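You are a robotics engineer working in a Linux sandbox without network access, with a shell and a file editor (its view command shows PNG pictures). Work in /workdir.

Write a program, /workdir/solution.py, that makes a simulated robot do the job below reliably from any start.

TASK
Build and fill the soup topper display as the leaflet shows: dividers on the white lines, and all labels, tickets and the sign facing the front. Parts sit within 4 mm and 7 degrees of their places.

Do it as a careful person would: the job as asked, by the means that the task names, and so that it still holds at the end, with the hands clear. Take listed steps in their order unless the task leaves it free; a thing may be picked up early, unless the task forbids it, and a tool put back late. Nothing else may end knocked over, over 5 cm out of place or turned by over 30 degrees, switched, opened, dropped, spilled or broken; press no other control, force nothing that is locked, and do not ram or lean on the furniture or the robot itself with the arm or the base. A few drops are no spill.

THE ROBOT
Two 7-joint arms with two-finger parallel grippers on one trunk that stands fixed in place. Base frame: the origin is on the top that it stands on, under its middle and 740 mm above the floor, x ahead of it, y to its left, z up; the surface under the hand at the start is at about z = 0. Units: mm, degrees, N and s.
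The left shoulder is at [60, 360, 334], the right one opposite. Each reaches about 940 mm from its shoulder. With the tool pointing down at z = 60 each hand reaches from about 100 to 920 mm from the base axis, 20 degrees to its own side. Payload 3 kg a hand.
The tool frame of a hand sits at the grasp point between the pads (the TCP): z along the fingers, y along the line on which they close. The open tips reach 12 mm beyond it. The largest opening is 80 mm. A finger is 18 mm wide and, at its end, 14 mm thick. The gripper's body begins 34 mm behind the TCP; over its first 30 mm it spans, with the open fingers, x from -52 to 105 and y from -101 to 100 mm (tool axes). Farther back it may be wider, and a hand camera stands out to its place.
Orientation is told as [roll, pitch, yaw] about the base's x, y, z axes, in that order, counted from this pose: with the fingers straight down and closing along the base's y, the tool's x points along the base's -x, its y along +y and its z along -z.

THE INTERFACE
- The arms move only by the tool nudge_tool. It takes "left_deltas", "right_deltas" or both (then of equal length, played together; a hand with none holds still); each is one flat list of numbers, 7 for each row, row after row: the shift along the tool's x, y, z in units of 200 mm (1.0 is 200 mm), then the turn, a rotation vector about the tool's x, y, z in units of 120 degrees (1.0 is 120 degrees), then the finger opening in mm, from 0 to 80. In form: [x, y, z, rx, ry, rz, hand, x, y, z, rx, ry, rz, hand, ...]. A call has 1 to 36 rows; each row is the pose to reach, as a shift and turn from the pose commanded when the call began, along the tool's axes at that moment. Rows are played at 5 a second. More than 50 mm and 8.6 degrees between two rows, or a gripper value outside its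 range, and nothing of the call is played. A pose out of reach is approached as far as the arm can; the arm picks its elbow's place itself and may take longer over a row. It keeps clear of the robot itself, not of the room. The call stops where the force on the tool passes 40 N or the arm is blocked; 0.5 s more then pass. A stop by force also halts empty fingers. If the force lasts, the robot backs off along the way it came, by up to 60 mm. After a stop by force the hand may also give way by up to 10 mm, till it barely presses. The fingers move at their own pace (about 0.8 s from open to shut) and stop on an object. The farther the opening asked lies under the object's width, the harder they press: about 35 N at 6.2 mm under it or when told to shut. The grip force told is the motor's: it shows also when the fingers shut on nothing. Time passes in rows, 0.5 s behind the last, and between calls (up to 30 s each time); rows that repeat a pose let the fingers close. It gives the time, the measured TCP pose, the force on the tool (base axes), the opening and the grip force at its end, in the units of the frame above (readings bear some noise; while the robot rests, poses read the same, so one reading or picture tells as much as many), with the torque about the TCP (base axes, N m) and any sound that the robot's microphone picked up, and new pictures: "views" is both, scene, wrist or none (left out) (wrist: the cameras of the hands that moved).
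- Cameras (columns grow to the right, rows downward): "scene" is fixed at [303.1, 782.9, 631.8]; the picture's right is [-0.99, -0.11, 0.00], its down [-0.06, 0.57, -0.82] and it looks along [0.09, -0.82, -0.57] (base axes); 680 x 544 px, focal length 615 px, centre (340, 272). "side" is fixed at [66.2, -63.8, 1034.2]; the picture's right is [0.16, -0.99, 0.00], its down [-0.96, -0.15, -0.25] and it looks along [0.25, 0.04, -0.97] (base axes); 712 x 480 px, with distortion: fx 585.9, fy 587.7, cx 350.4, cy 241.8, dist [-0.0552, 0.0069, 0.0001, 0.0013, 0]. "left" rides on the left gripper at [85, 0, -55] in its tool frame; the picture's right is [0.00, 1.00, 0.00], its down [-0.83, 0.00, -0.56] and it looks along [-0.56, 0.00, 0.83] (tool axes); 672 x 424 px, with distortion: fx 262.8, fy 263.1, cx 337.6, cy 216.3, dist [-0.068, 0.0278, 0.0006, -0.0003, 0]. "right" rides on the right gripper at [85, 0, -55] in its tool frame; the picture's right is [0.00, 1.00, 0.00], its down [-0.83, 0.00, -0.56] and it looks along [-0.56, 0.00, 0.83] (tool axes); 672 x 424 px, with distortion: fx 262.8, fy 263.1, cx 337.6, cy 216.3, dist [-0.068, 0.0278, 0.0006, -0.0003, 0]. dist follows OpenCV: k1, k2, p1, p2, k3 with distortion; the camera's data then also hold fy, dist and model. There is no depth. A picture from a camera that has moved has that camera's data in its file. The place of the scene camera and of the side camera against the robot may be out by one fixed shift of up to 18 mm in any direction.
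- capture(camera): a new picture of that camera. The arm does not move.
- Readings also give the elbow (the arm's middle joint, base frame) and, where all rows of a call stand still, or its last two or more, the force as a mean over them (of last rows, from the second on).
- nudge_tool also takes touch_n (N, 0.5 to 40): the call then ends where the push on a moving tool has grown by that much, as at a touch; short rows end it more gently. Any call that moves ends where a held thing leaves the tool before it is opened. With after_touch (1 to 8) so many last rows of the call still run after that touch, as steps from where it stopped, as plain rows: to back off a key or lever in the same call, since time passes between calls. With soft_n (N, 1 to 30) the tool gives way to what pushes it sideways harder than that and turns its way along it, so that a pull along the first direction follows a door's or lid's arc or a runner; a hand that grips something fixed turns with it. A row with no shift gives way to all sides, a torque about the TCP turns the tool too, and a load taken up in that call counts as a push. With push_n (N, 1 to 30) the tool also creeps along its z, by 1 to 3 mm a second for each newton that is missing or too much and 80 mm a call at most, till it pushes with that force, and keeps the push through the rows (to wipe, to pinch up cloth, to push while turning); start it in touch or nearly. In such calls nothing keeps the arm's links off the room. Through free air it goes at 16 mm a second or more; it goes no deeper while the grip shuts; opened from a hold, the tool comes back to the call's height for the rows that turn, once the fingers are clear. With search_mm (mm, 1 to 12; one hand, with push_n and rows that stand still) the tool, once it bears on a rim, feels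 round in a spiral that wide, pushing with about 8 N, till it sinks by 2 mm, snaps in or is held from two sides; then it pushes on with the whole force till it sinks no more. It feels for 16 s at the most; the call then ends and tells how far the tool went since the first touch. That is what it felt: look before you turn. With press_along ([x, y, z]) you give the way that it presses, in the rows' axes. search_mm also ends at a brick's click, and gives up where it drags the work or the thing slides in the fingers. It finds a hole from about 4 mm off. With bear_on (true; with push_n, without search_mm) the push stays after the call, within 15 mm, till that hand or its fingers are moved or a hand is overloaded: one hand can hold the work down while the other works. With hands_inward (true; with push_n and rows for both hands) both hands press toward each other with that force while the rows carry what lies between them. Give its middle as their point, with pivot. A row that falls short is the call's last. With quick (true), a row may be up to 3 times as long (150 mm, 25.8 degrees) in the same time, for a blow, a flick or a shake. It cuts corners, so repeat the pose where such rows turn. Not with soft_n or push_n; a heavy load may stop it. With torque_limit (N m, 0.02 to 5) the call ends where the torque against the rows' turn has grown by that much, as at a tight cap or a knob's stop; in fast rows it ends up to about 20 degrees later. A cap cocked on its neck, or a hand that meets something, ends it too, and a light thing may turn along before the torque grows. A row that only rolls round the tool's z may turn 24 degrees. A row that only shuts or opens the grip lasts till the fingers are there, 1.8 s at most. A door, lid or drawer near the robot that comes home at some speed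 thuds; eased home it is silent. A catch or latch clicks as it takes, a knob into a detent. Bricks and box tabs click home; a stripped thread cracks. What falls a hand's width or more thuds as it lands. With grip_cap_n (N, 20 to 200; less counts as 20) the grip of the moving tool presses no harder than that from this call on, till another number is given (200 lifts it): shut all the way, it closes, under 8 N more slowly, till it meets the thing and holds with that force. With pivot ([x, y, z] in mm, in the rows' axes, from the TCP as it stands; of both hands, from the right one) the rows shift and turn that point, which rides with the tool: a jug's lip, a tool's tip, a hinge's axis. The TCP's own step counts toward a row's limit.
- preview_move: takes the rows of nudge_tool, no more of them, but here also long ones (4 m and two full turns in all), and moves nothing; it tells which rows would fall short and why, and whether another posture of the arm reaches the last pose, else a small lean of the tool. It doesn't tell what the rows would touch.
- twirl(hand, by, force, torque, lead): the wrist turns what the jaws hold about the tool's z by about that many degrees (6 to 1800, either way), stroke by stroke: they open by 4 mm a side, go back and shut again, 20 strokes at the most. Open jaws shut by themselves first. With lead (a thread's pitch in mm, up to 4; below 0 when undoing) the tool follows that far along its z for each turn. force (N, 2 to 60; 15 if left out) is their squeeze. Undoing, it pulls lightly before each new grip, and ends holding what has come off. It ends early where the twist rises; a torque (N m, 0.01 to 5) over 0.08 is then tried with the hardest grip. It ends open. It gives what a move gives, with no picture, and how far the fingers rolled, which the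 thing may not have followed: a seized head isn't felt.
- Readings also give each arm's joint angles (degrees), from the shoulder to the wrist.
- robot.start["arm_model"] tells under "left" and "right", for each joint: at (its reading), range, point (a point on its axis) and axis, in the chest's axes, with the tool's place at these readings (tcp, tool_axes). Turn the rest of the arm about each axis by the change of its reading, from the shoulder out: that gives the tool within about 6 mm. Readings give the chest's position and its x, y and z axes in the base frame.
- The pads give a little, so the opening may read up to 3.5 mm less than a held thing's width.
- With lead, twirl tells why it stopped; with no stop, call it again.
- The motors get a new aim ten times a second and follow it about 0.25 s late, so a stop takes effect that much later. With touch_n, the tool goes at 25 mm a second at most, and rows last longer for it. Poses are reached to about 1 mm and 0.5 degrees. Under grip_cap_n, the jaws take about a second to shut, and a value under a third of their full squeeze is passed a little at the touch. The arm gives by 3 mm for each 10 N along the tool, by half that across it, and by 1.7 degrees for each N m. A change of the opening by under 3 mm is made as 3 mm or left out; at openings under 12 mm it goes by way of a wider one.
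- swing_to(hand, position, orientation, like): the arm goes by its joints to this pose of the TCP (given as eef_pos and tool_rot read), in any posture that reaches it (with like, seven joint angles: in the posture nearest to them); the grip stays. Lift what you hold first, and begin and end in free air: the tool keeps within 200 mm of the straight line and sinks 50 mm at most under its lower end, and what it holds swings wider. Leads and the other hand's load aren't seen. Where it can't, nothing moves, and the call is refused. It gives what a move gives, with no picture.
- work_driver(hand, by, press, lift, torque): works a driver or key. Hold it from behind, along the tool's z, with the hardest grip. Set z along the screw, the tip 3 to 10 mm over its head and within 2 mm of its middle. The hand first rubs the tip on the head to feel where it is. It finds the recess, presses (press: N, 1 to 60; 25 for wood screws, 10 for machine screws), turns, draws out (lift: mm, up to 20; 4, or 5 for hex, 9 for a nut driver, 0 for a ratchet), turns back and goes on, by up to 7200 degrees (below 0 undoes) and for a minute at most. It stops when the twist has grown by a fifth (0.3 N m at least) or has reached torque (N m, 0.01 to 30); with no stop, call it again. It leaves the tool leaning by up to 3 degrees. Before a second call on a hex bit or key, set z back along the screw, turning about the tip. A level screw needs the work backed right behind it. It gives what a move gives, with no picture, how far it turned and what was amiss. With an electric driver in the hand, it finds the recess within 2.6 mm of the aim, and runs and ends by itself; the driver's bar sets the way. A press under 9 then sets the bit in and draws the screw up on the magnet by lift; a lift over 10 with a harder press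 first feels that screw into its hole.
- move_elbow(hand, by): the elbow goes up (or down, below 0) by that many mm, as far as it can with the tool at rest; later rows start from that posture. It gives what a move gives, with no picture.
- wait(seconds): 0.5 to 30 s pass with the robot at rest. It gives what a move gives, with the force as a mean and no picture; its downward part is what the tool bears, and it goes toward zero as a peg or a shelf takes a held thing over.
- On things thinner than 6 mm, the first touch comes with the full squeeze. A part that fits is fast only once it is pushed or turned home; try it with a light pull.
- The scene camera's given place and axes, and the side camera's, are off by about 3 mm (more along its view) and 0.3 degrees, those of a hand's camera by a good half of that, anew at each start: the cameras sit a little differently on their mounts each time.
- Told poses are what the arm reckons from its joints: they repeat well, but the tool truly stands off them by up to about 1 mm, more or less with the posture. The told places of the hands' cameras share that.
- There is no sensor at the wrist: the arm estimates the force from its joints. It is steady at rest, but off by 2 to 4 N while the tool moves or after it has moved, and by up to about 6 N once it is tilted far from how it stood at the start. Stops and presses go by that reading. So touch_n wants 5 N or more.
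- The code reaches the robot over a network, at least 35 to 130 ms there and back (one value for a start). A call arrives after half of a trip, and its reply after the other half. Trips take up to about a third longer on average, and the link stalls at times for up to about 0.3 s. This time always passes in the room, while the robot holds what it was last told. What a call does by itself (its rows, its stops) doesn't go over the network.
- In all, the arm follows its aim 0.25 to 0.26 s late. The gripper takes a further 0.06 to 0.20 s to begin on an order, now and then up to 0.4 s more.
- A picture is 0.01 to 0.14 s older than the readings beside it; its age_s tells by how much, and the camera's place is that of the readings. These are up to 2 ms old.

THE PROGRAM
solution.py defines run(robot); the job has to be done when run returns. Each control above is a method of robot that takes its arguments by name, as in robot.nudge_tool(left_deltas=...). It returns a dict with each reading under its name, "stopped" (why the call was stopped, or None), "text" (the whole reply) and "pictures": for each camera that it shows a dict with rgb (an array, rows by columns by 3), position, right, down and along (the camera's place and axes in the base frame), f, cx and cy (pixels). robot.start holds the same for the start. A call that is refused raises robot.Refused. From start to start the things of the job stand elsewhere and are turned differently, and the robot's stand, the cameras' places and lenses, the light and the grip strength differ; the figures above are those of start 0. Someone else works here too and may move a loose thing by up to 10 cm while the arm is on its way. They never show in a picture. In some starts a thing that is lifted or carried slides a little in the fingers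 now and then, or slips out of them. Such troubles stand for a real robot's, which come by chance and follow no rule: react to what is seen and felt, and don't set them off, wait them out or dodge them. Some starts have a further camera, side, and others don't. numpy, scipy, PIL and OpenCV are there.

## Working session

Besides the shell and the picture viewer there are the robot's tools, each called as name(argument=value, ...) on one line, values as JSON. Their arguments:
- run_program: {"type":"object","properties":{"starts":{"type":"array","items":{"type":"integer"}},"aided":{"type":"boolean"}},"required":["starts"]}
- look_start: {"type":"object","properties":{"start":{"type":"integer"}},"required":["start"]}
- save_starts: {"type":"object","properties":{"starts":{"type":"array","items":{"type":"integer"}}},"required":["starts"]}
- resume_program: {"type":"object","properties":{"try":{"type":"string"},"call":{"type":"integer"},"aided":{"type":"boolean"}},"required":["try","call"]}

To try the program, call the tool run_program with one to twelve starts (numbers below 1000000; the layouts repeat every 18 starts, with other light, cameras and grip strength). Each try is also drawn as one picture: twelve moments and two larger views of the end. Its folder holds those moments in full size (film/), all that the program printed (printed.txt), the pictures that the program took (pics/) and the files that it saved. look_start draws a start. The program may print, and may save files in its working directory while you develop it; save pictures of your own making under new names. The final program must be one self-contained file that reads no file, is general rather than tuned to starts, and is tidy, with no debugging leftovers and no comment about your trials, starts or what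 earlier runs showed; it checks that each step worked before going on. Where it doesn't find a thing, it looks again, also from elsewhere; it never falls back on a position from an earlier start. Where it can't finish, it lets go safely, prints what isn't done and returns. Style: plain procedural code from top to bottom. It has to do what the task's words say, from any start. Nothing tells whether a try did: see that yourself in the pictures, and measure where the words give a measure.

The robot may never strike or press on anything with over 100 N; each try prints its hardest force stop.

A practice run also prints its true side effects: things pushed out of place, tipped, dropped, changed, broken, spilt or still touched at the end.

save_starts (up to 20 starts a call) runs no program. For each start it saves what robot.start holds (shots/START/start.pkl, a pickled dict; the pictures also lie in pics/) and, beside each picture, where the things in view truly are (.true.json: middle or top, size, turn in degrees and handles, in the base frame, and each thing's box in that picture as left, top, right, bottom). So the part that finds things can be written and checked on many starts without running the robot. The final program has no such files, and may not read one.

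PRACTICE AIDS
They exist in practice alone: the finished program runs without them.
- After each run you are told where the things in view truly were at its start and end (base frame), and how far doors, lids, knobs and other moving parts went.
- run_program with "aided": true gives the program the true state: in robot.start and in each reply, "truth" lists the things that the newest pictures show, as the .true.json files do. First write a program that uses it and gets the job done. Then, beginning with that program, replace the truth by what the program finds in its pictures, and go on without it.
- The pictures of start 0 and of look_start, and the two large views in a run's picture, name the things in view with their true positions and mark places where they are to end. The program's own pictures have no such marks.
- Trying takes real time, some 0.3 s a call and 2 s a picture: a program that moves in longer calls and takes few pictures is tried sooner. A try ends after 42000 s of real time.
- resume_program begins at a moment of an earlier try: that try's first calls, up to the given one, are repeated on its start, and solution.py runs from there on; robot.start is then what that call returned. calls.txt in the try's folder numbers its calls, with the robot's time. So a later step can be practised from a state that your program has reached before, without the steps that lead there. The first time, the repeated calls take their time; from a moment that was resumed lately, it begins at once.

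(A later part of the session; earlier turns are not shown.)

```bash
cd /workdir && cat dev/p6*.py
```

```text
# ---------------------------------------------------------------- finding the things

SURVEY = {"left": [(430, 280, 400, 0, 30, 0), (420, 190, 380, 0, 10, -90)],
          "right": [(430, -280, 400, 0, 30, 0), (420, -200, 380, 0, 15, 90), (490, -220, 355, 0, 10, 160)]}
SECOND_SURVEY = {"left": [(480, 200, 420, 0, 20, -140), (430, 120, 420, 0, 35, -30)],
                 "right": [(430, -120, 420, 0, 35, 30), (430, -300, 400, 0, 20, -70)]}


def bench(cell):
    """Least and most x and y of the bench that the base stands on."""
    x, y = cell.bench_middle
    return (max(x + FRONT_EDGE, 0), x + BACK_WALL), (y + RIGHT_WALL, y + LEFT_EDGE)


def around(cell, point, reach):
    return [(max(low, middle - reach), min(high, middle + reach)) for middle, (low, high) in zip(point, bench(cell))]


def first_look(cell, stations):
    """Pictures from high above, taken before anything is known of the bench."""
    views = []
    for hand in SIDE:
        for station in stations[hand]:
            if move(cell, hand, [np.array(station, float)]):
                views.append(look(cell, hand))
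        move(cell, hand, [np.array([450, 340 * SIDE[hand], 420, 0, 0, 0], float)])
        calibrate(cell, hand, [view for view in views if view.hand == hand])
    return views


def calibrate(cell, hand, views):
    """Find how the hand's camera truly sits, from where its pictures show the finger pads."""
    found = []
    for view in views:
        pads = new_thing("pads", Record(edges=pad_edges(view.opening), solids=[]))
        bare = Record(**{**vars(view), "fingers": [], "camera": view.told})
        pose, support = fit(cell, [bare], pads, view.tool, (3, 3, 4, 0.01, 0.01, 0.3), view.told, (14, 7, 3, 2, 1.5))
        change = np.linalg.inv(view.told) @ view.tool @ np.linalg.inv(pose) @ view.told
        log("  pads", hand, np.round(vec(change), 2).tolist(), "%.2f" % support)  #dev
        if support > 0.4:
            found.append(np.r_[change[:3, 3], Rotation.from_matrix(change[:3, :3]).as_rotvec(degrees=True)])
    if found:
        cell.correction[hand] = frame(*np.median(found, 0).reshape(2, 3))
    for view in views:
        view.camera = view.told @ cell.correction[hand]


def fit_base(cell, views, guess, spread=STANDING):
    pose, support = fit(cell, views, cell.base, guess, spread, reaches=(3, 2, 1.5))
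    if support < 0.55:
        known, cell.base.pose = cell.base.pose, None
        rough = fit(cell, views, new_thing("plate", PLATE), guess, STANDING, reaches=(14, 9, 5, 3))[0]
        cell.base.pose = known
        return max((pose, support), fit(cell, views, cell.base, rough, spread, reaches=(3, 2, 1.5)),
                   key=lambda pair: pair[1])
    return pose, support


def find_base(cell, views):
    plate = new_thing("plate", PLATE)
    rough = search(cell, views, plate, ((120, 700), (-400, 400)), count=3)
    if rough is None or colour_match(cell, views, plate, rough)[0] < 0.6:
        return None
    turns = [rough @ frame(angles=(0, 0, turn)) for turn in (0, 90, 180, 270)]
    return level(max((fit_base(cell, views, turn) for turn in turns), key=lambda pair: pair[1])[0])


def find_block(cell, views):
    rough = search(cell, views, cell.block, bench(cell), count=2)
    if rough is None or colour_match(cell, views, cell.block, rough)[0] < 0.6:
        return None
    pose = level(fit(cell, views, cell.block, rough, STANDING, reaches=(10, 6, 4, 2.5, 2))[0])
    ways = pose @ FLIPS[:2]
    if cell.block.last_pose is not None:
        return min(ways, key=lambda way: gap(way, cell.block.last_pose)[1])
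    sign = new_thing("sign", SIGN)
    return max(ways, key=lambda way: colour_match(cell, views, sign, way @ STAND)[0])


def find_leaflet(cell, views):
    rough = search(cell, views, cell.leaflet, bench(cell), count=3)
    if rough is None or colour_match(cell, views, cell.leaflet, rough)[0] < 0.6:
        return None
    return level(fit(cell, views, cell.leaflet, rough, STANDING, reaches=(20, 14, 8, 4, 3))[0])


def find_furniture(cell, views):
    """Look in the pictures for the base, the leaflet and the block; True if none is lost any more."""
    for thing, finder in ((cell.base, find_base), (cell.leaflet, find_leaflet), (cell.block, find_block)):
        if thing.pose is None:
            pose = finder(cell, views)
            if pose is None:
                return False
            put(cell, thing, pose)
            log("  found", thing.name, pose[:3, 3], yaw(pose))  #dev
        if cell.bench_middle is None:
            cell.bench_middle = cell.base.pose[:2, 3].copy()
    return True


def stock_block(cell, views):
    """Note the parts that stand in the block's holders; the tickets are told by their colours."""
    parts = [(new_thing("divider", DIVIDER), place) for place in RAILS] + [(new_thing("sign", SIGN), STAND)]
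    tickets = [new_thing(colour + " ticket", kind) for colour, kind in TICKETS.items()]
    matches = [[colour_match(cell, views, ticket, cell.block.pose @ holder)[0] for holder in HOLDERS]
               for ticket in tickets]
    parts += [(tickets[i], HOLDERS[j]) for i, j in zip(*linear_sum_assignment(matches, maximize=True))]
    log("  tickets", np.round(matches, 2).tolist())  #dev
    for thing, place in parts:
        thing.on, thing.place = cell.block, place
        put(cell, thing, cell.block.pose @ place)
        cell.things.append(thing)


def find_standing(cell, views, thing):
    """Look in the pictures for a product that stands somewhere on the bench."""
    pose = search(cell, views, thing, bench(cell), count=3)
    match, seen = (0, 0) if pose is None else colour_match(cell, views, thing, pose)
    if match > 0.65 and seen > 80:
        thing.views = list(views)
        put(cell, thing, level(fit(cell, views, thing, pose, STANDING, reaches=(3, 2, 2))[0]))
        log("  found", thing.name, pose[:3, 3], yaw(pose), "match %.2f" % match, int(seen), err(cell, thing, thing.pose))  #dev


def take_stock(cell):
    """Find everything at the start; False if the base, the leaflet or the block is not to be seen."""
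    views = []
    for stations in (SURVEY, SECOND_SURVEY):
        views += first_look(cell, stations)
        if find_furniture(cell, views):
            if not any(thing.on is cell.block for thing in cell.things):
                stock_block(cell, views)
            for thing in cell.things:
                if thing.pose is None:
                    find_standing(cell, views, thing)
            if all(thing.pose is not None for thing in cell.things):
                break
    return cell.block.pose is not None


def view_from(cell, target, bearing):
    """A close picture of a point by the working hand, which looks along the bearing; or None."""
    hand = cell.working
    for pitch, nearest in ((-12, 250), (10, 250), (35, 290)):
        turned = frame(angles=(0, pitch, bearing)) @ DOWN
        camera = turned @ cell.mount[hand]
        distance = max(nearest, (safe_height(cell) + camera[2, 3] - target[2]) / -camera[2, 2])
        tool = frame(target - apply(camera, (0, 0, distance))) @ turned
        if strain(cell, hand, tool) < np.inf and hand_room(cell, obstacles(cell), hand, tool, 80).min() > 10:
            with suppress(NoWay):
                travel(cell, hand, station_of(cell, hand, tool))
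                return look(cell, hand)
    return None


def look_around(cell, target, bearings, count):
    """Pictures of a point from the first few bearings that can be reached, by either hand."""
    views = {}
    for hand in (cell.working, OTHER[cell.working]):
        for bearing in bearings:
            if len(views) < count and bearing not in views:
                take_over(cell, hand)
                view = view_from(cell, target, bearing)
                if view is not None:
                    views[bearing] = view
    return list(views.values())


def survey(cell):
    """Pictures of the whole bench."""
    views = []
    for hand in SIDE:
        take_over(cell, hand)
        for station in SURVEY[hand] + SECOND_SURVEY[hand]:
            with suppress(NoWay):
                travel(cell, hand, station)
                views.append(look(cell, hand))
    return views


def find_anyhow(cell, views, thing, region):
    """The pose, standing, lying or leaning, that explains the pictures best; or None."""
    kind, heart, scene, best, least = thing.kind, frame(thing.kind.heart), obstacles(cell, thing), None, 0.9
    guesses = [pose for pose in map(seat_pose, fixed_seats(cell, thing))
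               if colour_match(cell, views, thing, pose)[0] > 0.4]
    for rough in search_all_ways(cell, views, thing, region, guesses):
        guesses += flips_of(kind, rough)
    for guess in guesses:
        pose, support = fit(cell, views, thing, guess, (6, 6, 6, 8, 8, 8), guess @ heart, (8, 5, 3, 2, 1.5, 1.5))
        (match, seen), room = colour_match(cell, views, thing, pose), load_room(scene, kind, pose)
        score = support + match * min(1, seen / 300) - 4 * print_misfit(cell, views, thing, pose)
        score += 0.03 * pose[2, 2] - 0.03 * max(0, -3 - room, room - 5)  # it neither sinks into things nor floats
        log("    might be", apply(pose, kind.middle), "up", pose[2, :3], "support %.2f match %.2f %d print %.3f room %d score %.2f" % (support, match, seen, print_misfit(cell, views, thing, pose), room, score), err(cell, thing, pose))  #dev
        if score > least and support > 0.35:
            best, least = pose, score
    return best


def find_nearby(cell, thing, target):
    """Look for a lost part or product from close by; True if it is found."""
    for _ in range(3):
        views = look_around(cell, np.r_[target[:2], 20], (0, 100, -100, 180, 50, -50, 140, -140), 4)
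        if not views:
            return False
        for carrier in (cell.base, cell.block):
            if np.linalg.norm((carrier.pose[:3, 3] - target)[:2]) < 180:
                locate_carrier(cell, views, carrier)
        pose = find_anyhow(cell, views, thing, around(cell, target, 190))
        if pose is None:
            check_around(cell, views)
            return False
        target, looked_at = apply(pose, thing.kind.heart), target
        if np.linalg.norm((target - looked_at)[:2]) < 60:
            break
    if thing.kind is DIVIDER:  # it looks the same every way round
        pose = min(flips_of(DIVIDER, pose), key=lambda way: (not is_upright(way), sum(gap(way, thing.last_pose))))
    put(cell, thing, settled(thing.kind, pose))
    thing.views = views
    check_around(cell, views, thing)
    for carrier in (cell.base, cell.block):
        place = np.linalg.inv(carrier.pose) @ straightened(pose)
        if is_upright(pose) and place[2, 3] > 5 and (np.abs(place[:2, 3]) < carrier.kind.size[:2] / 2).all():
            thing.on, thing.place = carrier, place
    log("  refound", thing.name, apply(pose, thing.kind.middle), "up", pose[2, :3], thing.on and thing.on.name, err(cell, thing, pose))  #dev
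    return True


def places_to_look(cell, thing):
    """Where a lost thing may be: first where it was, then wherever its colour shows on the whole bench."""
    if thing.last_pose is not None:
        yield apply(thing.last_pose, thing.kind.heart)
    places = []
    for rough in search_all_ways(cell, survey(cell), thing, bench(cell), []):
        place = apply(rough, thing.kind.heart)
        if all(np.linalg.norm(place - other) > 80 for other in places):
            places.append(place)
            yield place


def find_lost(cell):
    """Find again whatever is lost."""
    lost = [thing for thing in cell.things if thing.pose is None]
    if lost:
        draw_up(cell)
    if any(not thing.kind.grips for thing in lost) and not find_furniture(cell, survey(cell)):
        raise Setback("the base or the block is not to be seen")
    for thing in lost:
        if thing.pose is None and not any(find_nearby(cell, thing, place) for place in places_to_look(cell, thing)):
            raise Setback("the " + thing.name + " is not to be seen")
    if any(thing.pose is None for thing in cell.things):
        raise Setback("more things have moved")


def check_around(cell, views, *but):
    """Notice products on the bench that are no longer where they were; True if all are."""
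    moved = []
    for thing in others(cell, *but):
        if is_product(thing) and thing.on is None and thing.hand is None:
            match, seen = colour_match(cell, views, thing, thing.pose)
            if match < 0.5 and seen > 300:
                log("  not there any more:", thing.name, thing.pose[:3, 3], round(match, 2), int(seen))  #dev
                moved.append(thing)
    for thing in moved:
        lose(thing)
    return not moved


def fit_in_seat(cell, views, thing):
    """Fit a thing that stands on the base or the block; it may be off along its slot, and lean across it."""
    guess, spread = thing.on.pose @ thing.place, (0.7, 1.5, 0.7, 0.5, 3, 1.5)
    if thing.kind is DIVIDER:
        spread = (10, 0.7, 0.7, 2.5, 1, 0.7)
    elif is_product(thing):
        spread = (4, 3, 0.7, 0.7, 0.7, 10)
    found = [fit(cell, views, thing, guess, spread, guess, (8, 5, 3, 2, 1.5))]
    if found[0][1] < 0.75:
        axes = [np.linspace(-2.5, 2.5, 15) * size if size > 1 else [0] for size in spread]
        found += [fit(cell, views, thing, guess, spread, guess, (3, 2, 1.5), start)
                  for view in views for start in best_shifts(cell, view, thing, guess, axes)]
    if found[0][1] < 0.85 and thing.kind is DIVIDER:  # one end may rest on a tooth
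        for tilted in guess @ frame((0, 0, 8.2), [(0, 9.2, 0), (0, -9.2, 0)]):
            found.append(fit(cell, views, thing, tilted, (4, 1.5, 1.5, 2.5, 2, 1.5), tilted, (8, 5, 3, 2, 1.5)))
    return max(found, key=lambda pair: pair[1] - 0.005 * sum(gap(pair[0], guess)))


def locate_carrier(cell, views, carrier):
    """Measure the base or the block, which may have been pushed; gives its pose."""
    guess = level(carrier.pose)
    if carrier is cell.base:
        pose, support = fit_base(cell, views, guess, (10, 10, 0.5, 0.1, 0.1, 5))
    else:
        pose, support = fit(cell, views, carrier, guess, (10, 10, 0.3, 0.03, 0.03, 5))
    log("   ", carrier.name, pose[:3, 3], round(yaw(pose), 2), "support", "%.2f swell %.2f" % (support, fit.swell))  #dev
    if support < 0.4:
        carrier.pose = None
        raise Setback("the " + carrier.name + " is not where it was")
    put(cell, carrier, pose)
    return pose


def locate(cell, views, thing):
    """Measure a thing from close by. If it has a carrier, that has been measured in the same pictures."""
    if thing.on is not None:
        pose, support = fit_in_seat(cell, views, thing)
        if not is_upright(pose):
            thing.on, thing.place = None, None
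    elif is_upright(thing.pose) and is_product(thing):
        if colour_match(cell, views, thing, thing.pose)[0] < 0.5:
            thing.views = []
        thing.views = thing.views[-8:] + views
        images = votes(cell, thing.views, thing, apply(thing.pose, thing.kind.middle))
        guess = best_turn(thing.views, images, thing.kind, level(thing.pose))[1]
        pose, support = fit(cell, views, thing, guess, (25, 25, 0.05, 0.03, 0.03, 20))
    else:
        pose, support = fit(cell, views, thing, thing.pose, (3, 3, 0.5, 1, 1, 3), frame(apply(thing.pose, thing.kind.heart)))
        pose = settled(thing.kind, pose)
    match, seen = colour_match(cell, views, thing, pose)
    log("   ", thing.name, pose[:3, 3], yaw(pose), "support %.2f match %.2f %d" % (support, match, seen), err(cell, thing, pose))  #dev
    if support < 0.4 or (is_product(thing) and match < 0.4 and seen > 300):
        lose(thing)
        raise Setback("the " + thing.name + " is not where it was")
    put(cell, thing, pose)


def look_at(cell, hand, thing):
    """Take a picture from where the hand is, and measure a thing in it; False if something else has moved."""
    view = look(cell, hand)
    unchanged = check_around(cell, [view], thing)
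    if thing.on is not None:
        locate_carrier(cell, [view], thing.on)
    locate(cell, [view], thing)
    return unchanged


def inspect(cell):
    """Measure all that stands on the base, from its front right and its front left."""
    views = look_around(cell, apply(cell.base.pose, (0, 0, 45)), (40, -40, 20, -20, 65, -65), 2)
    poses = [locate_carrier(cell, [view], cell.base) for view in views]
    check_around(cell, views)
    for view, pose in zip(views, poses):
        view.camera = cell.base.pose @ np.linalg.inv(pose) @ view.camera
    for thing in others(cell):
        if thing.on is cell.base and sum(len(outline(cell, view, thing, thing.pose)) for view in views) > 30:
            locate(cell, views, thing)


P = dict(const=0.25, down=0.015, off=0.06, turn=0.04, side=1.0, box=(1.5, 1.2, 1))  #dev
def locate_load(cell, view, thing):
    """Measure how a thing sits in the fingers; True if the picture clearly tells that it has slid.

    The edges that run from finger to finger tell most, and a slide is most likely straight down."""
    pose, slid = view.tool @ thing.in_tool, False
    if thing.kind is BOTTLE:
        pose = fit(cell, [view], thing, pose, (0.05, 0.05, 0.05, 0.05, 0.05, 12), pose, (4, 3, 2, 1.5))[0]
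    edges = outline(cell, view, thing, pose)
    ends = np.abs(edges[:, 3:6] @ (view.tool[:3, 1] @ pose[:3, :3])) > 0.7
    if ends.any():
        same = cdist(edges[ends, :3] @ pose[:3, :3].T @ view.tool[:3, [0, 2]], edges[ends, :3] @ pose[:3, :3].T @ view.tool[:3, [0, 2]]) < 3
        weights = np.full(len(edges), P['side'] / max(1, np.sum(~ends)))
        weights[ends] = 1 / same.sum(1)
        moves = grid(np.arange(-8, 8.1), [0], np.arange(-10, 18.1), [0], np.arange(-14, 14.1), [0])
        scores = edge_scores(view, edges, pose, view.tool, moves) @ weights
        still = (np.abs(moves[:, ::2]) <= P['box']).all(1)
        down = np.clip(moves[:, :3] @ -view.tool[2, :3], 0, None)
        off = np.linalg.norm(moves[:, :3] + np.outer(down, view.tool[2, :3]), axis=1)
        scores -= ~still * (P['const'] + P['down'] * down + P['off'] * off + P['turn'] * np.abs(moves[:, 4]))
        best = np.argmax(scores)
        slid = not still[best]
        moved = view.tool @ frame(moves[best, :3], moves[best, 3:]) @ np.linalg.inv(view.tool) @ pose
        log("    held", thing.name, "%.2f %.2f" % (scores[still].max(), scores[~still].max()), moves[best, ::2], "SLID" * int(slid), err(cell, thing, pose), err(cell, thing, moved) * int(slid))  #dev
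        locate_load.info = (scores[still].max(), scores[~still].max(), moves[best, ::2])  #dev
        pose = moved if slid else pose
    put(cell, thing, pose)
    thing.in_tool = np.linalg.inv(view.tool) @ pose
    return slid
```

```bash
cd /workdir && cat dev/p8*.py
```

```text
# ---------------------------------------------------------------- picking up and setting down

SHIFTS = ((0, 0), (0, 0), (1.5, 0), (-1.5, 0), (0, 1.5), (0, -1.5))  # of the tries at a seat


def grasp(cell, hand, thing, grip, pose):
    """Shut the fingers on a thing that is at that pose; True if they hold it."""
    set_fingers(cell, hand, 0, grip_cap_n=thing.kind.squeeze)
    log("  gripped", cell.readings[hand + "_grip_width"], cell.readings[hand + "_grasp_force"], cell.readings[hand + "_ft_force"])  #dev
    if not grips_well(cell, hand, grip):
        set_fingers(cell, hand, grip.width + grip.spare)
        return False
    off = np.linalg.inv(tool_now(cell, hand)) @ pose @ grip.pose
    turn = np.degrees(np.arctan2(off[0, 2], off[2, 2]))  # in all other ways the fingers line it up
    thing.in_tool = frame((off[0, 3], 0, off[2, 3]), (0, turn, 0)) @ np.linalg.inv(grip.pose)
    thing.hand, thing.grip, thing.on, thing.place, thing.views, thing.misses = hand, grip, None, None, [], []
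    return True


def pick_up(cell, plan):
    """Grip and lift a thing as planned; False if a closer look calls for a new plan."""
    thing, hand, grip = plan.thing, plan.hand, plan.grip
    take_over(cell, hand)
    cell.opening[hand] = min(80.0, grip.width + grip.spare)
    travel(cell, hand, plan.take.stations[0])
    planned = straightened(thing.pose)
    unchanged = look_at(cell, hand, thing)
    pose = straightened(thing.pose)
    shift, turn = gap(planned, pose)
    plan.take.rooms = None
    lay_out(cell, plan)
    if not unchanged or shift > 15 or turn > 20 or plan.room < -1.5:
        log("  new plan needed", shift, turn, [one and one.name for one in plan.blockers])  #dev
        return False
    back, above, there, _ = [tool_at(station) for station in plan.take.stations]
    go(cell, hand, *[back] * (shift > 3 or turn > 5), above)
    short = feel_to(cell, hand, there, 4)
    if short < 3 and grip.sink:
        feel_to(cell, hand, frame(grip.sink * unit((there - above)[:3, 3])) @ there, 1)
    if short > 3 + grip.sink or not grasp(cell, hand, thing, grip, pose):
        go(cell, hand, above, back)
        thing.misses.append(there)
        lose(thing)
        raise Setback("the fingers missed the " + thing.name)
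    go(cell, hand, raised(tool_now(cell, hand), plan.take.lift + 12), step=10)
    return True


def parted(hand, station):
    """The station to which a hand goes on from a meeting: to its own side, and upright."""
    return np.r_[station[:3] + (20, 130 * SIDE[hand], 20), 0, 0, station[5]]


def meet(cell, thing, meeting):
    """Hold a thing out at a meeting, and bring the other hand close; gives the tool pose that takes it."""
    giver, taker, grip = thing.hand, OTHER[thing.hand], meeting.grip
    cell.opening[taker] = min(80.0, grip.width + WIDE)
    back, there = [station_of(cell, taker, meeting.pose @ grip.pose @ frame((0, 0, -short))) for short in (50, 0)]
    scene = obstacles(cell, thing)
    way = route(cell, scene, taker, station_now(cell, taker), back, 80)
    if not (way and room_at(cell, scene, taker, there, 80) > 10 and arm_follows(cell, taker, [*way, there, parted(taker, there)])):
        raise NoWay("the " + taker + " hand cannot get to the other")
    station = station_of(cell, giver, meeting.pose @ np.linalg.inv(thing.in_tool))
    travel(cell, giver, station, onward=[parted(giver, station)])
    locate_load(cell, look(cell, giver), thing)
    back, there = [station_of(cell, taker, thing.pose @ grip.pose @ frame((0, 0, -short))) for short in (50, 0)]
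    travel(cell, taker, back, onward=[there])
    return tool_at(there)


def hand_over(cell, thing):
    """Let the other hand take a held thing, in a grip that sets it upright; False if the hands cannot meet."""
    giver, taker = thing.hand, OTHER[thing.hand]
    hold = Record(pose=np.linalg.inv(thing.in_tool), width=thing.grip.width)
    for meeting in meetings(cell, thing, giver, hold, resting_places(cell, thing))[:60]:
        with suppress(NoWay):
            there = meet(cell, thing, meeting)
            log("  PASS", thing.name, giver, station_now(cell, giver), station_of(cell, taker, there))  #dev
            if feel_to(cell, taker, there, 4) > 3 or not grasp(cell, taker, thing, meeting.grip, thing.pose):
                go(cell, taker, there @ frame((0, 0, -50)))
                raise Setback("the " + taker + " hand could not take the " + thing.name + " over")
            set_fingers(cell, giver, hold.width + RELEASE)
            go(cell, giver, tool_now(cell, giver) @ frame((0, 0, -45)), step=12)
            for hand in (giver, taker):
                with suppress(NoWay):
                    travel(cell, hand, parted(hand, station_now(cell, hand)))
            return True
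    return False


def line_up(cell, thing, seat, height, shift):
    """Bring the held thing that high over its seat, by eye; gives the tool pose that seats it."""
    hand = thing.hand
    for _ in range(4):
        view = look(cell, hand)
        if seat.carrier is not None:
            locate_carrier(cell, [view], seat.carrier)
        if locate_load(cell, view, thing) and seat.carrier is cell.base and is_product(thing):
            raise Setback("the " + thing.name + " has slid in the fingers")
        aim = frame((*shift, 0)) @ seat_pose(seat) @ np.linalg.inv(thing.in_tool)
        distance, turn = gap(raised(aim, height), tool_now(cell, hand))
        log("    off aim", vec(np.linalg.inv(tool_now(cell, hand)) @ raised(aim, height)))  #dev
        if distance < 1.5 and turn < 0.8:
            break
        go(cell, hand, raised(aim, height + 4), raised(aim, height), step=6)
    return aim


def lower_in(cell, thing, aim, height):
    """Lower the held thing from that height, feeling for its slot if it meets a rim; True if it is in."""
    hand = thing.hand
    go(cell, hand, raised(aim, height - 3))
    for force in (7, 10):
        short = feel_to(cell, hand, raised(aim, -1.5), 4 if is_product(thing) else 1.5, force) - 1.5
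        log("  lowered: short", short, "lateral", (tool_now(cell, hand) - aim)[:2, 3], cell.readings[hand + "_ft_force"], cell.readings[hand + "_grip_width"])  #dev
        if short < 3 or is_product(thing):
            return short < 5
    cell.readings = cell.robot.nudge_tool(**rows_for(cell, hand, [station_now(cell, hand)] * 2),
                                          push_n=8, search_mm=4, press_along=straight_down(cell, hand))
    follow_load(cell, hand)
    log("  searched:", (tool_now(cell, hand) - aim)[:3, 3], cell.readings[hand + "_ft_force"])  #dev
    return (tool_now(cell, hand) - aim)[2, 3] < 4


def sits_right(cell, thing, seat):
    """Whether a part that is still held is down in its seat, also if it has given way in the fingers."""
    if not locate_load(cell, look(cell, thing.hand), thing):
        return True
    shift, turn = gap(thing.pose, seat_pose(seat))
    return shift < 4 and turn < 4


def set_down(cell, thing, seat):
    """Set the held thing on a seat, let it go and measure it."""
    hand, scene = thing.hand, obstacles(cell, thing)
    aim, height = seat_pose(seat) @ np.linalg.inv(thing.in_tool), free_height(scene, thing.kind, seat_pose(seat))
    stations = height and way_in(cell, hand, aim, height)
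    if not height or room_along(cell, scene, hand, stations, thing.grip.width + RELEASE).min() < -3:
        raise NoWay("there is no room to set the " + thing.name + " down")
    travel(cell, hand, stations[3], onward=stations[2::-1])
    go(cell, hand, raised(aim, height))
    for shift in SHIFTS:
        aim = line_up(cell, thing, seat, height, shift)
        if lower_in(cell, thing, aim, height) and (is_product(thing) or sits_right(cell, thing, seat)):
            break
        go(cell, hand, raised(tool_now(cell, hand), 8), raised(aim, height + 4), raised(aim, height), step=6)
    else:
        raise Setback("the " + thing.name + " does not go into its seat")
    thing.hand, thing.on, thing.place = None, seat.carrier, seat.carrier and seat.place
    set_fingers(cell, hand, thing.grip.width + RELEASE)
    put(cell, thing, seat_pose(seat))
    back, above = [tool_at(station) for station in way_in(cell, hand, tool_now(cell, hand), 0)[:2]]
    with suppress(Setback):
        go(cell, hand, above, back, step=12)
    look_at(cell, hand, thing)


def set_anywhere(cell, thing, seats):
    """Set a held thing on the best of the seats that takes it; False if none does."""
    hand = thing.hand
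    take_over(cell, hand)
    for seat in seats:
        seat.cost += strain(cell, hand, seat_pose(seat) @ np.linalg.inv(thing.in_tool))
    for seat in best_first(seats):
        log("  put away", thing.name, seat_pose(seat)[:3, 3], seat.cost)  #dev
        try:
            set_down(cell, thing, seat)
            return True
        except NoWay:
            continue
        except Setback:
            if thing.hand is None or seat.carrier is None or seat.carrier.pose is None:
                raise
    return False


def put_away(cell, thing):
    """Set a held thing wherever it can wait: in a proper place, with one hand or both, else on the open bench."""
    if not (set_anywhere(cell, thing, resting_places(cell, thing))
            or hand_over(cell, thing) and set_anywhere(cell, thing, resting_places(cell, thing))
            or set_anywhere(cell, thing, free_spots(cell, thing))
            or set_anywhere(cell, thing, free_spots(cell, thing, straightened(DOWN @ thing.in_tool, 0)))):
        raise Setback("the " + thing.name + " cannot be set down")


def move_aside(cell, thing, avoid):
    """Move a thing away from the stations to avoid, or first one that stands in its way; False if none can be."""
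    for _ in range(3):
        log("aside:", thing.name, thing.pose[:3, 3])  #dev
        plan, blocked = choose(cell, direct_plans(cell, [thing], resting_places(cell, thing, avoid)))
        if plan is not None or blocked is None:
            break
        thing, avoid = blocked.blockers[0], avoid + [blocked.take.stations[2], blocked.leave[2]]
    return carry_out(cell, plan)


def make_room(cell, blocked):
    """Move a thing that stands in the way of a plan; False if there is none that can be moved."""
    return blocked is not None and move_aside(cell, blocked.blockers[0], [blocked.take.stations[2], blocked.leave[2]])


def clear_around(cell, thing):
    """Move a loose product away from around a thing; False if there is none that can be moved."""
    place = apply(thing.pose, thing.kind.heart)
    near = [Record(thing=one, cost=np.linalg.norm((one.pose[:3, 3] - place)[:2])) for one in others(cell, thing)
            if is_product(one) and one.on is None and is_upright(one.pose)]
    return any(move_aside(cell, one.thing, [place]) for one in best_first(near) if one.cost < 160)


def carry_out(cell, plan):
    """Do as a plan tells; False if there is none."""
    if plan is not None and pick_up(cell, plan):
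        if plan.seat.carrier is IN_THE_AIR:
            put_away(cell, plan.thing)
        else:
            set_down(cell, plan.thing, plan.seat)
    return plan is not None


def bring(cell, things, seats):
    """Take one of the things to one of the seats, or first make room if that pays; False if no hand can do either."""
    plan, blocked = choose(cell, direct_plans(cell, things, seats))
    pays = blocked is not None and (plan is None or plan.cost > blocked.cost + 70)
    return pays and make_room(cell, blocked) or carry_out(cell, plan)


def drag_clear(cell, thing):
    """Put the shut fingers on a fallen thing and draw it to where it has more room; False if no hand can."""
    for hand, (above, start, end, up) in islice(drags(cell, thing), 40):
        take_over(cell, hand)
        cell.opening[hand] = 0.0
        try:
            travel(cell, hand, above, onward=[start, end, up])
        except NoWay:
            continue
        log("DRAG", thing.name, hand, start, end)  #dev
        set_fingers(cell, hand, 0)
        thing.drawn_from.append(apply(thing.pose, thing.kind.heart))
        lose(thing)
        thing.misses, thing.last_pose = [], frame(end[:3] - start[:3]) @ thing.last_pose
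        feel_to(cell, hand, raised(tool_at(start), -8), 3)
        here = station_now(cell, hand)
        cell.readings = cell.robot.nudge_tool(**rows_for(cell, hand, between([here, here + end - start], 6, 5)),
                                              push_n=7, touch_n=20, press_along=straight_down(cell, hand))
        log("  dragged", station_now(cell, hand), cell.readings[hand + "_ft_force"])  #dev
        draw_up(cell)
        return True
    return False


def slide_with(cell, hand, grip, goal):
    """Pinch a rail of the block, which the hand is above, and slide it to a pose."""
    block = cell.block
    start = level(locate_carrier(cell, [look(cell, hand)], block))
    _, above, there, _ = [tool_at(station) for station in way_in(cell, hand, start @ grip.pose, 0)]
    go(cell, hand, above)
    if feel_to(cell, hand, there, 4) < 3:
        set_fingers(cell, hand, 0, grip_cap_n=BLOCK.squeeze)
        log("  pinched", cell.readings[hand + "_grip_width"], cell.readings[hand + "_ft_force"])  #dev
        if grips_well(cell, hand, grip):
            held = np.linalg.inv(start) @ tool_now(cell, hand)
            move(cell, hand, [station_of(cell, hand, goal @ held, joints_now(cell, hand)[6])], 6)
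            log("  slid", cell.readings[hand + "_grip_width"], cell.readings[hand + "_ft_force"])  #dev
            put(cell, block, level(tool_now(cell, hand) @ np.linalg.inv(held)))
            cell.way_back = np.linalg.inv(block.pose) @ start @ cell.way_back
        set_fingers(cell, hand, grip.width + grip.spare)
    back, above, _, _ = [tool_at(station) for station in way_in(cell, hand, tool_now(cell, hand), 0)]
    go(cell, hand, above, back, step=12)
    locate_carrier(cell, [look(cell, hand)], block)


def slide_block(cell, goals):
    """Slide the block to the first of the poses that a hand can take it to; False if there is none."""
    for goal in goals[:6]:
        for hand, grip, stations in islice(slides(cell, goal), 12):
            take_over(cell, hand)
            cell.opening[hand] = grip.width + grip.spare
            with suppress(NoWay):
                travel(cell, hand, stations[0], onward=stations[1:])
                log("SLIDE", hand, stations[2], stations[3])  #dev
                slide_with(cell, hand, grip, goal)
                return True
    return False


def block_is_off(cell):
    """Whether the block has been slid, and is still to be slid back."""
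    shift, turn = gap(cell.way_back, np.eye(4))
    return shift > 30 or turn > 15


def tend_block(cell, step):
    """Slide the block out where its tickets are too near an arm's foot, and back after them; False if it stays."""
    if step is not None and "ticket" in step.name:
        return ticket_room(cell, cell.block.pose) < FOOT_GUARD and slide_block(cell, block_places(cell))
    return block_is_off(cell) and slide_block(cell, [level(cell.block.pose @ cell.way_back)])


def stand_up(cell, thing):
    """One move towards having a fallen thing upright; False if none can be made.

    It is set up with one hand or with both; else it is laid or drawn into the open, or room is made round it."""
    log("STAND UP", thing.name)  #dev
    seats, blocked = resting_places(cell, thing), None
    for planner in (lambda: direct_plans(cell, [thing], seats), lambda: passing_plans(cell, thing, seats),
                    lambda: direct_plans(cell, [thing], free_spots(cell, thing, straightened(thing.pose)))):
        plan, hindered = choose(cell, planner())
        if carry_out(cell, plan):
            if is_upright(thing.pose) and thing.kind is not DIVIDER:
                lose(thing)  # which way it faces has to be seen anew
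            return True
        blocked = blocked or hindered
    if not is_product(thing) and len(thing.drawn_from) % 3 < 2:
        return drag_clear(cell, thing) or make_room(cell, blocked) or clear_around(cell, thing)
    return make_room(cell, blocked) or clear_around(cell, thing) or drag_clear(cell, thing)


# ---------------------------------------------------------------- the job

def leaflet_steps(cell):
    """What goes where on the base, in the leaflet's order."""
    places = [("divider", 0, y) for y in LINES[::-1]]
    places += [(colour + " ticket", TICKET_X, LANES[colour]) for colour in ("yellow", "green", "red")]
    places += [(name, x, LANES[kind.colour]) for name, kind in PRODUCTS.items() for x in (PRODUCT_X, -PRODUCT_X)]
    places += [("sign", SIGN_X, 0)]
    return [Record(name=name, seats=[new_seat(cell.base, frame((x, y, FLOOR)) @ flip)
                                     for flip in FLIPS[:2 if name == "divider" else 1]]) for name, x, y in places]


def occupant(cell, step):
    return next((thing for thing in others(cell) if thing.name == step.name and thing.on is cell.base
                 and gap(thing.place, step.seats[0].place)[0] < 10), None)


def is_done(cell, step):
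    thing = occupant(cell, step)
    if thing is None or cell.base.pose is None:
        return False
    centre = frame(thing.kind.middle)
    return any(shift < 3 and turn < 5 for shift, turn in
               (gap(thing.pose @ centre, seat_pose(seat) @ centre) for seat in step.seats))


def do_step(cell, steps, step):
    """One move towards having a step done: straight to its place, else by way of another."""
    log("STEP", step.name, step.seats[0].place[:2, 3], cell.readings["time_s"], "AGAIN" * (occupant(cell, step) is not None))  #dev
    placed = [occupant(cell, other) for other in steps if is_done(cell, other)]
    things = [occupant(cell, step)] if occupant(cell, step) else [
        thing for thing in cell.things if thing.name == step.name and thing not in placed]
    if not bring(cell, things, step.seats):
        if not any(bring(cell, [thing], stepping_stones(cell, thing, step.seats)) for thing in things):
            raise Setback("the " + step.name + " cannot be reached")


def work(cell, steps):
    """Put right whatever is amiss, else go on with the first step that is not done."""
    find_lost(cell)
    held = [thing for thing in cell.things if thing.hand is not None]
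    fallen = [thing for thing in cell.things if not is_upright(thing.pose)]
    step = next((step for step in steps if not is_done(cell, step)), None)
    if held:
        put_away(cell, held[0])
    elif fallen:
        if not any(stand_up(cell, thing) for thing in sorted(fallen, key=height_of, reverse=True)):
            raise Setback("the fallen " + fallen[0].name + " cannot be taken up")
    elif not tend_block(cell, step) and step is not None:
        do_step(cell, steps, step)
    find_lost(cell)
    inspect(cell)


def recover(cell, start_afresh):
    """Raise the hands after a setback; when setbacks follow each other, the arms go back to their first posture."""
    draw_up(cell)
    for hand in SIDE:
        if start_afresh and not cell.parked[hand]:
            with suppress(Setback, cell.robot.Refused):
                swing_home(cell, hand)


def let_go(cell):
    """Lower what a hand still holds until it rests on something, and take the hands clear."""
    for hand in sorted(SIDE, key=cell.parked.get):
        thing = held_by(cell, hand)
        if thing is not None:
            with suppress(Setback):
                feel_to(cell, hand, raised(tool_now(cell, hand), -tool_now(cell, hand)[2, 3]), 4)
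            lose(thing)
            set_fingers(cell, hand, thing.grip.width + RELEASE)
            draw_up(cell)
        with suppress(Setback):
            park(cell, hand)


def new_cell(robot):
    """All that is known of the robot and the bench."""
    start = robot.start
    cell = Record(robot=robot, readings=start, bench_middle=None, way_back=np.eye(4), working="right",
                  opening=dict.fromkeys(SIDE, 80.0), parked=dict.fromkeys(SIDE, False),
                  stopped={hand: [] for hand in SIDE}, correction=dict.fromkeys(SIDE, np.eye(4)), grey={}, mount={}, shoulder={}, arm={})
    cell.base, cell.block = new_thing("base", BASE), new_thing("block", BLOCK)
    cell.leaflet = new_thing("leaflet", LEAFLET)
    cell.things = [cell.base, cell.block, cell.leaflet, new_thing("mast", MAST, np.eye(4))]
    cell.things += [new_thing(name, kind) for name, kind in PRODUCTS.items() for _ in range(2)]
    for hand in SIDE:
        cell.mount[hand] = np.linalg.inv(tool_now(cell, hand)) @ told_camera(start["pictures"][hand])
        cell.arm[hand] = arm_model(start, hand)
        cell.shoulder[hand] = cell.arm[hand].points[0]
        cell.things.append(new_thing("arm foot", ARM_FOOT, frame((*cell.shoulder[hand][:2], 0))))
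    return cell


def run(robot):
    cell = new_cell(robot)
    if not take_stock(cell):
        print("Not done: nothing is built, for the base, the leaflet or the block is not to be seen.")
        return
    steps, most, vain, trouble = leaflet_steps(cell), 0, 0, None
    while vain < 20:
        try:
            work(cell, steps)
            trouble = None
        except (Setback, robot.Refused) as setback:
            log("SETBACK", setback)  #dev
            trouble = setback
            recover(cell, vain > 0 and vain % 2 == 0)
        done = sum(is_done(cell, step) for step in steps)
        if done == len(steps) and trouble is None and not block_is_off(cell):
            break
        vain += 1
        if done > most:
            most, vain, cell.stopped = done, 0, {hand: [] for hand in SIDE}
    let_go(cell)
    left = [step.name for step in steps if not is_done(cell, step)] + ["putting the block back"] * block_is_off(cell)
    if left or trouble:
        print("Not done:", ", ".join(left) or "the last check", "(%s)" % trouble if trouble else "")
```

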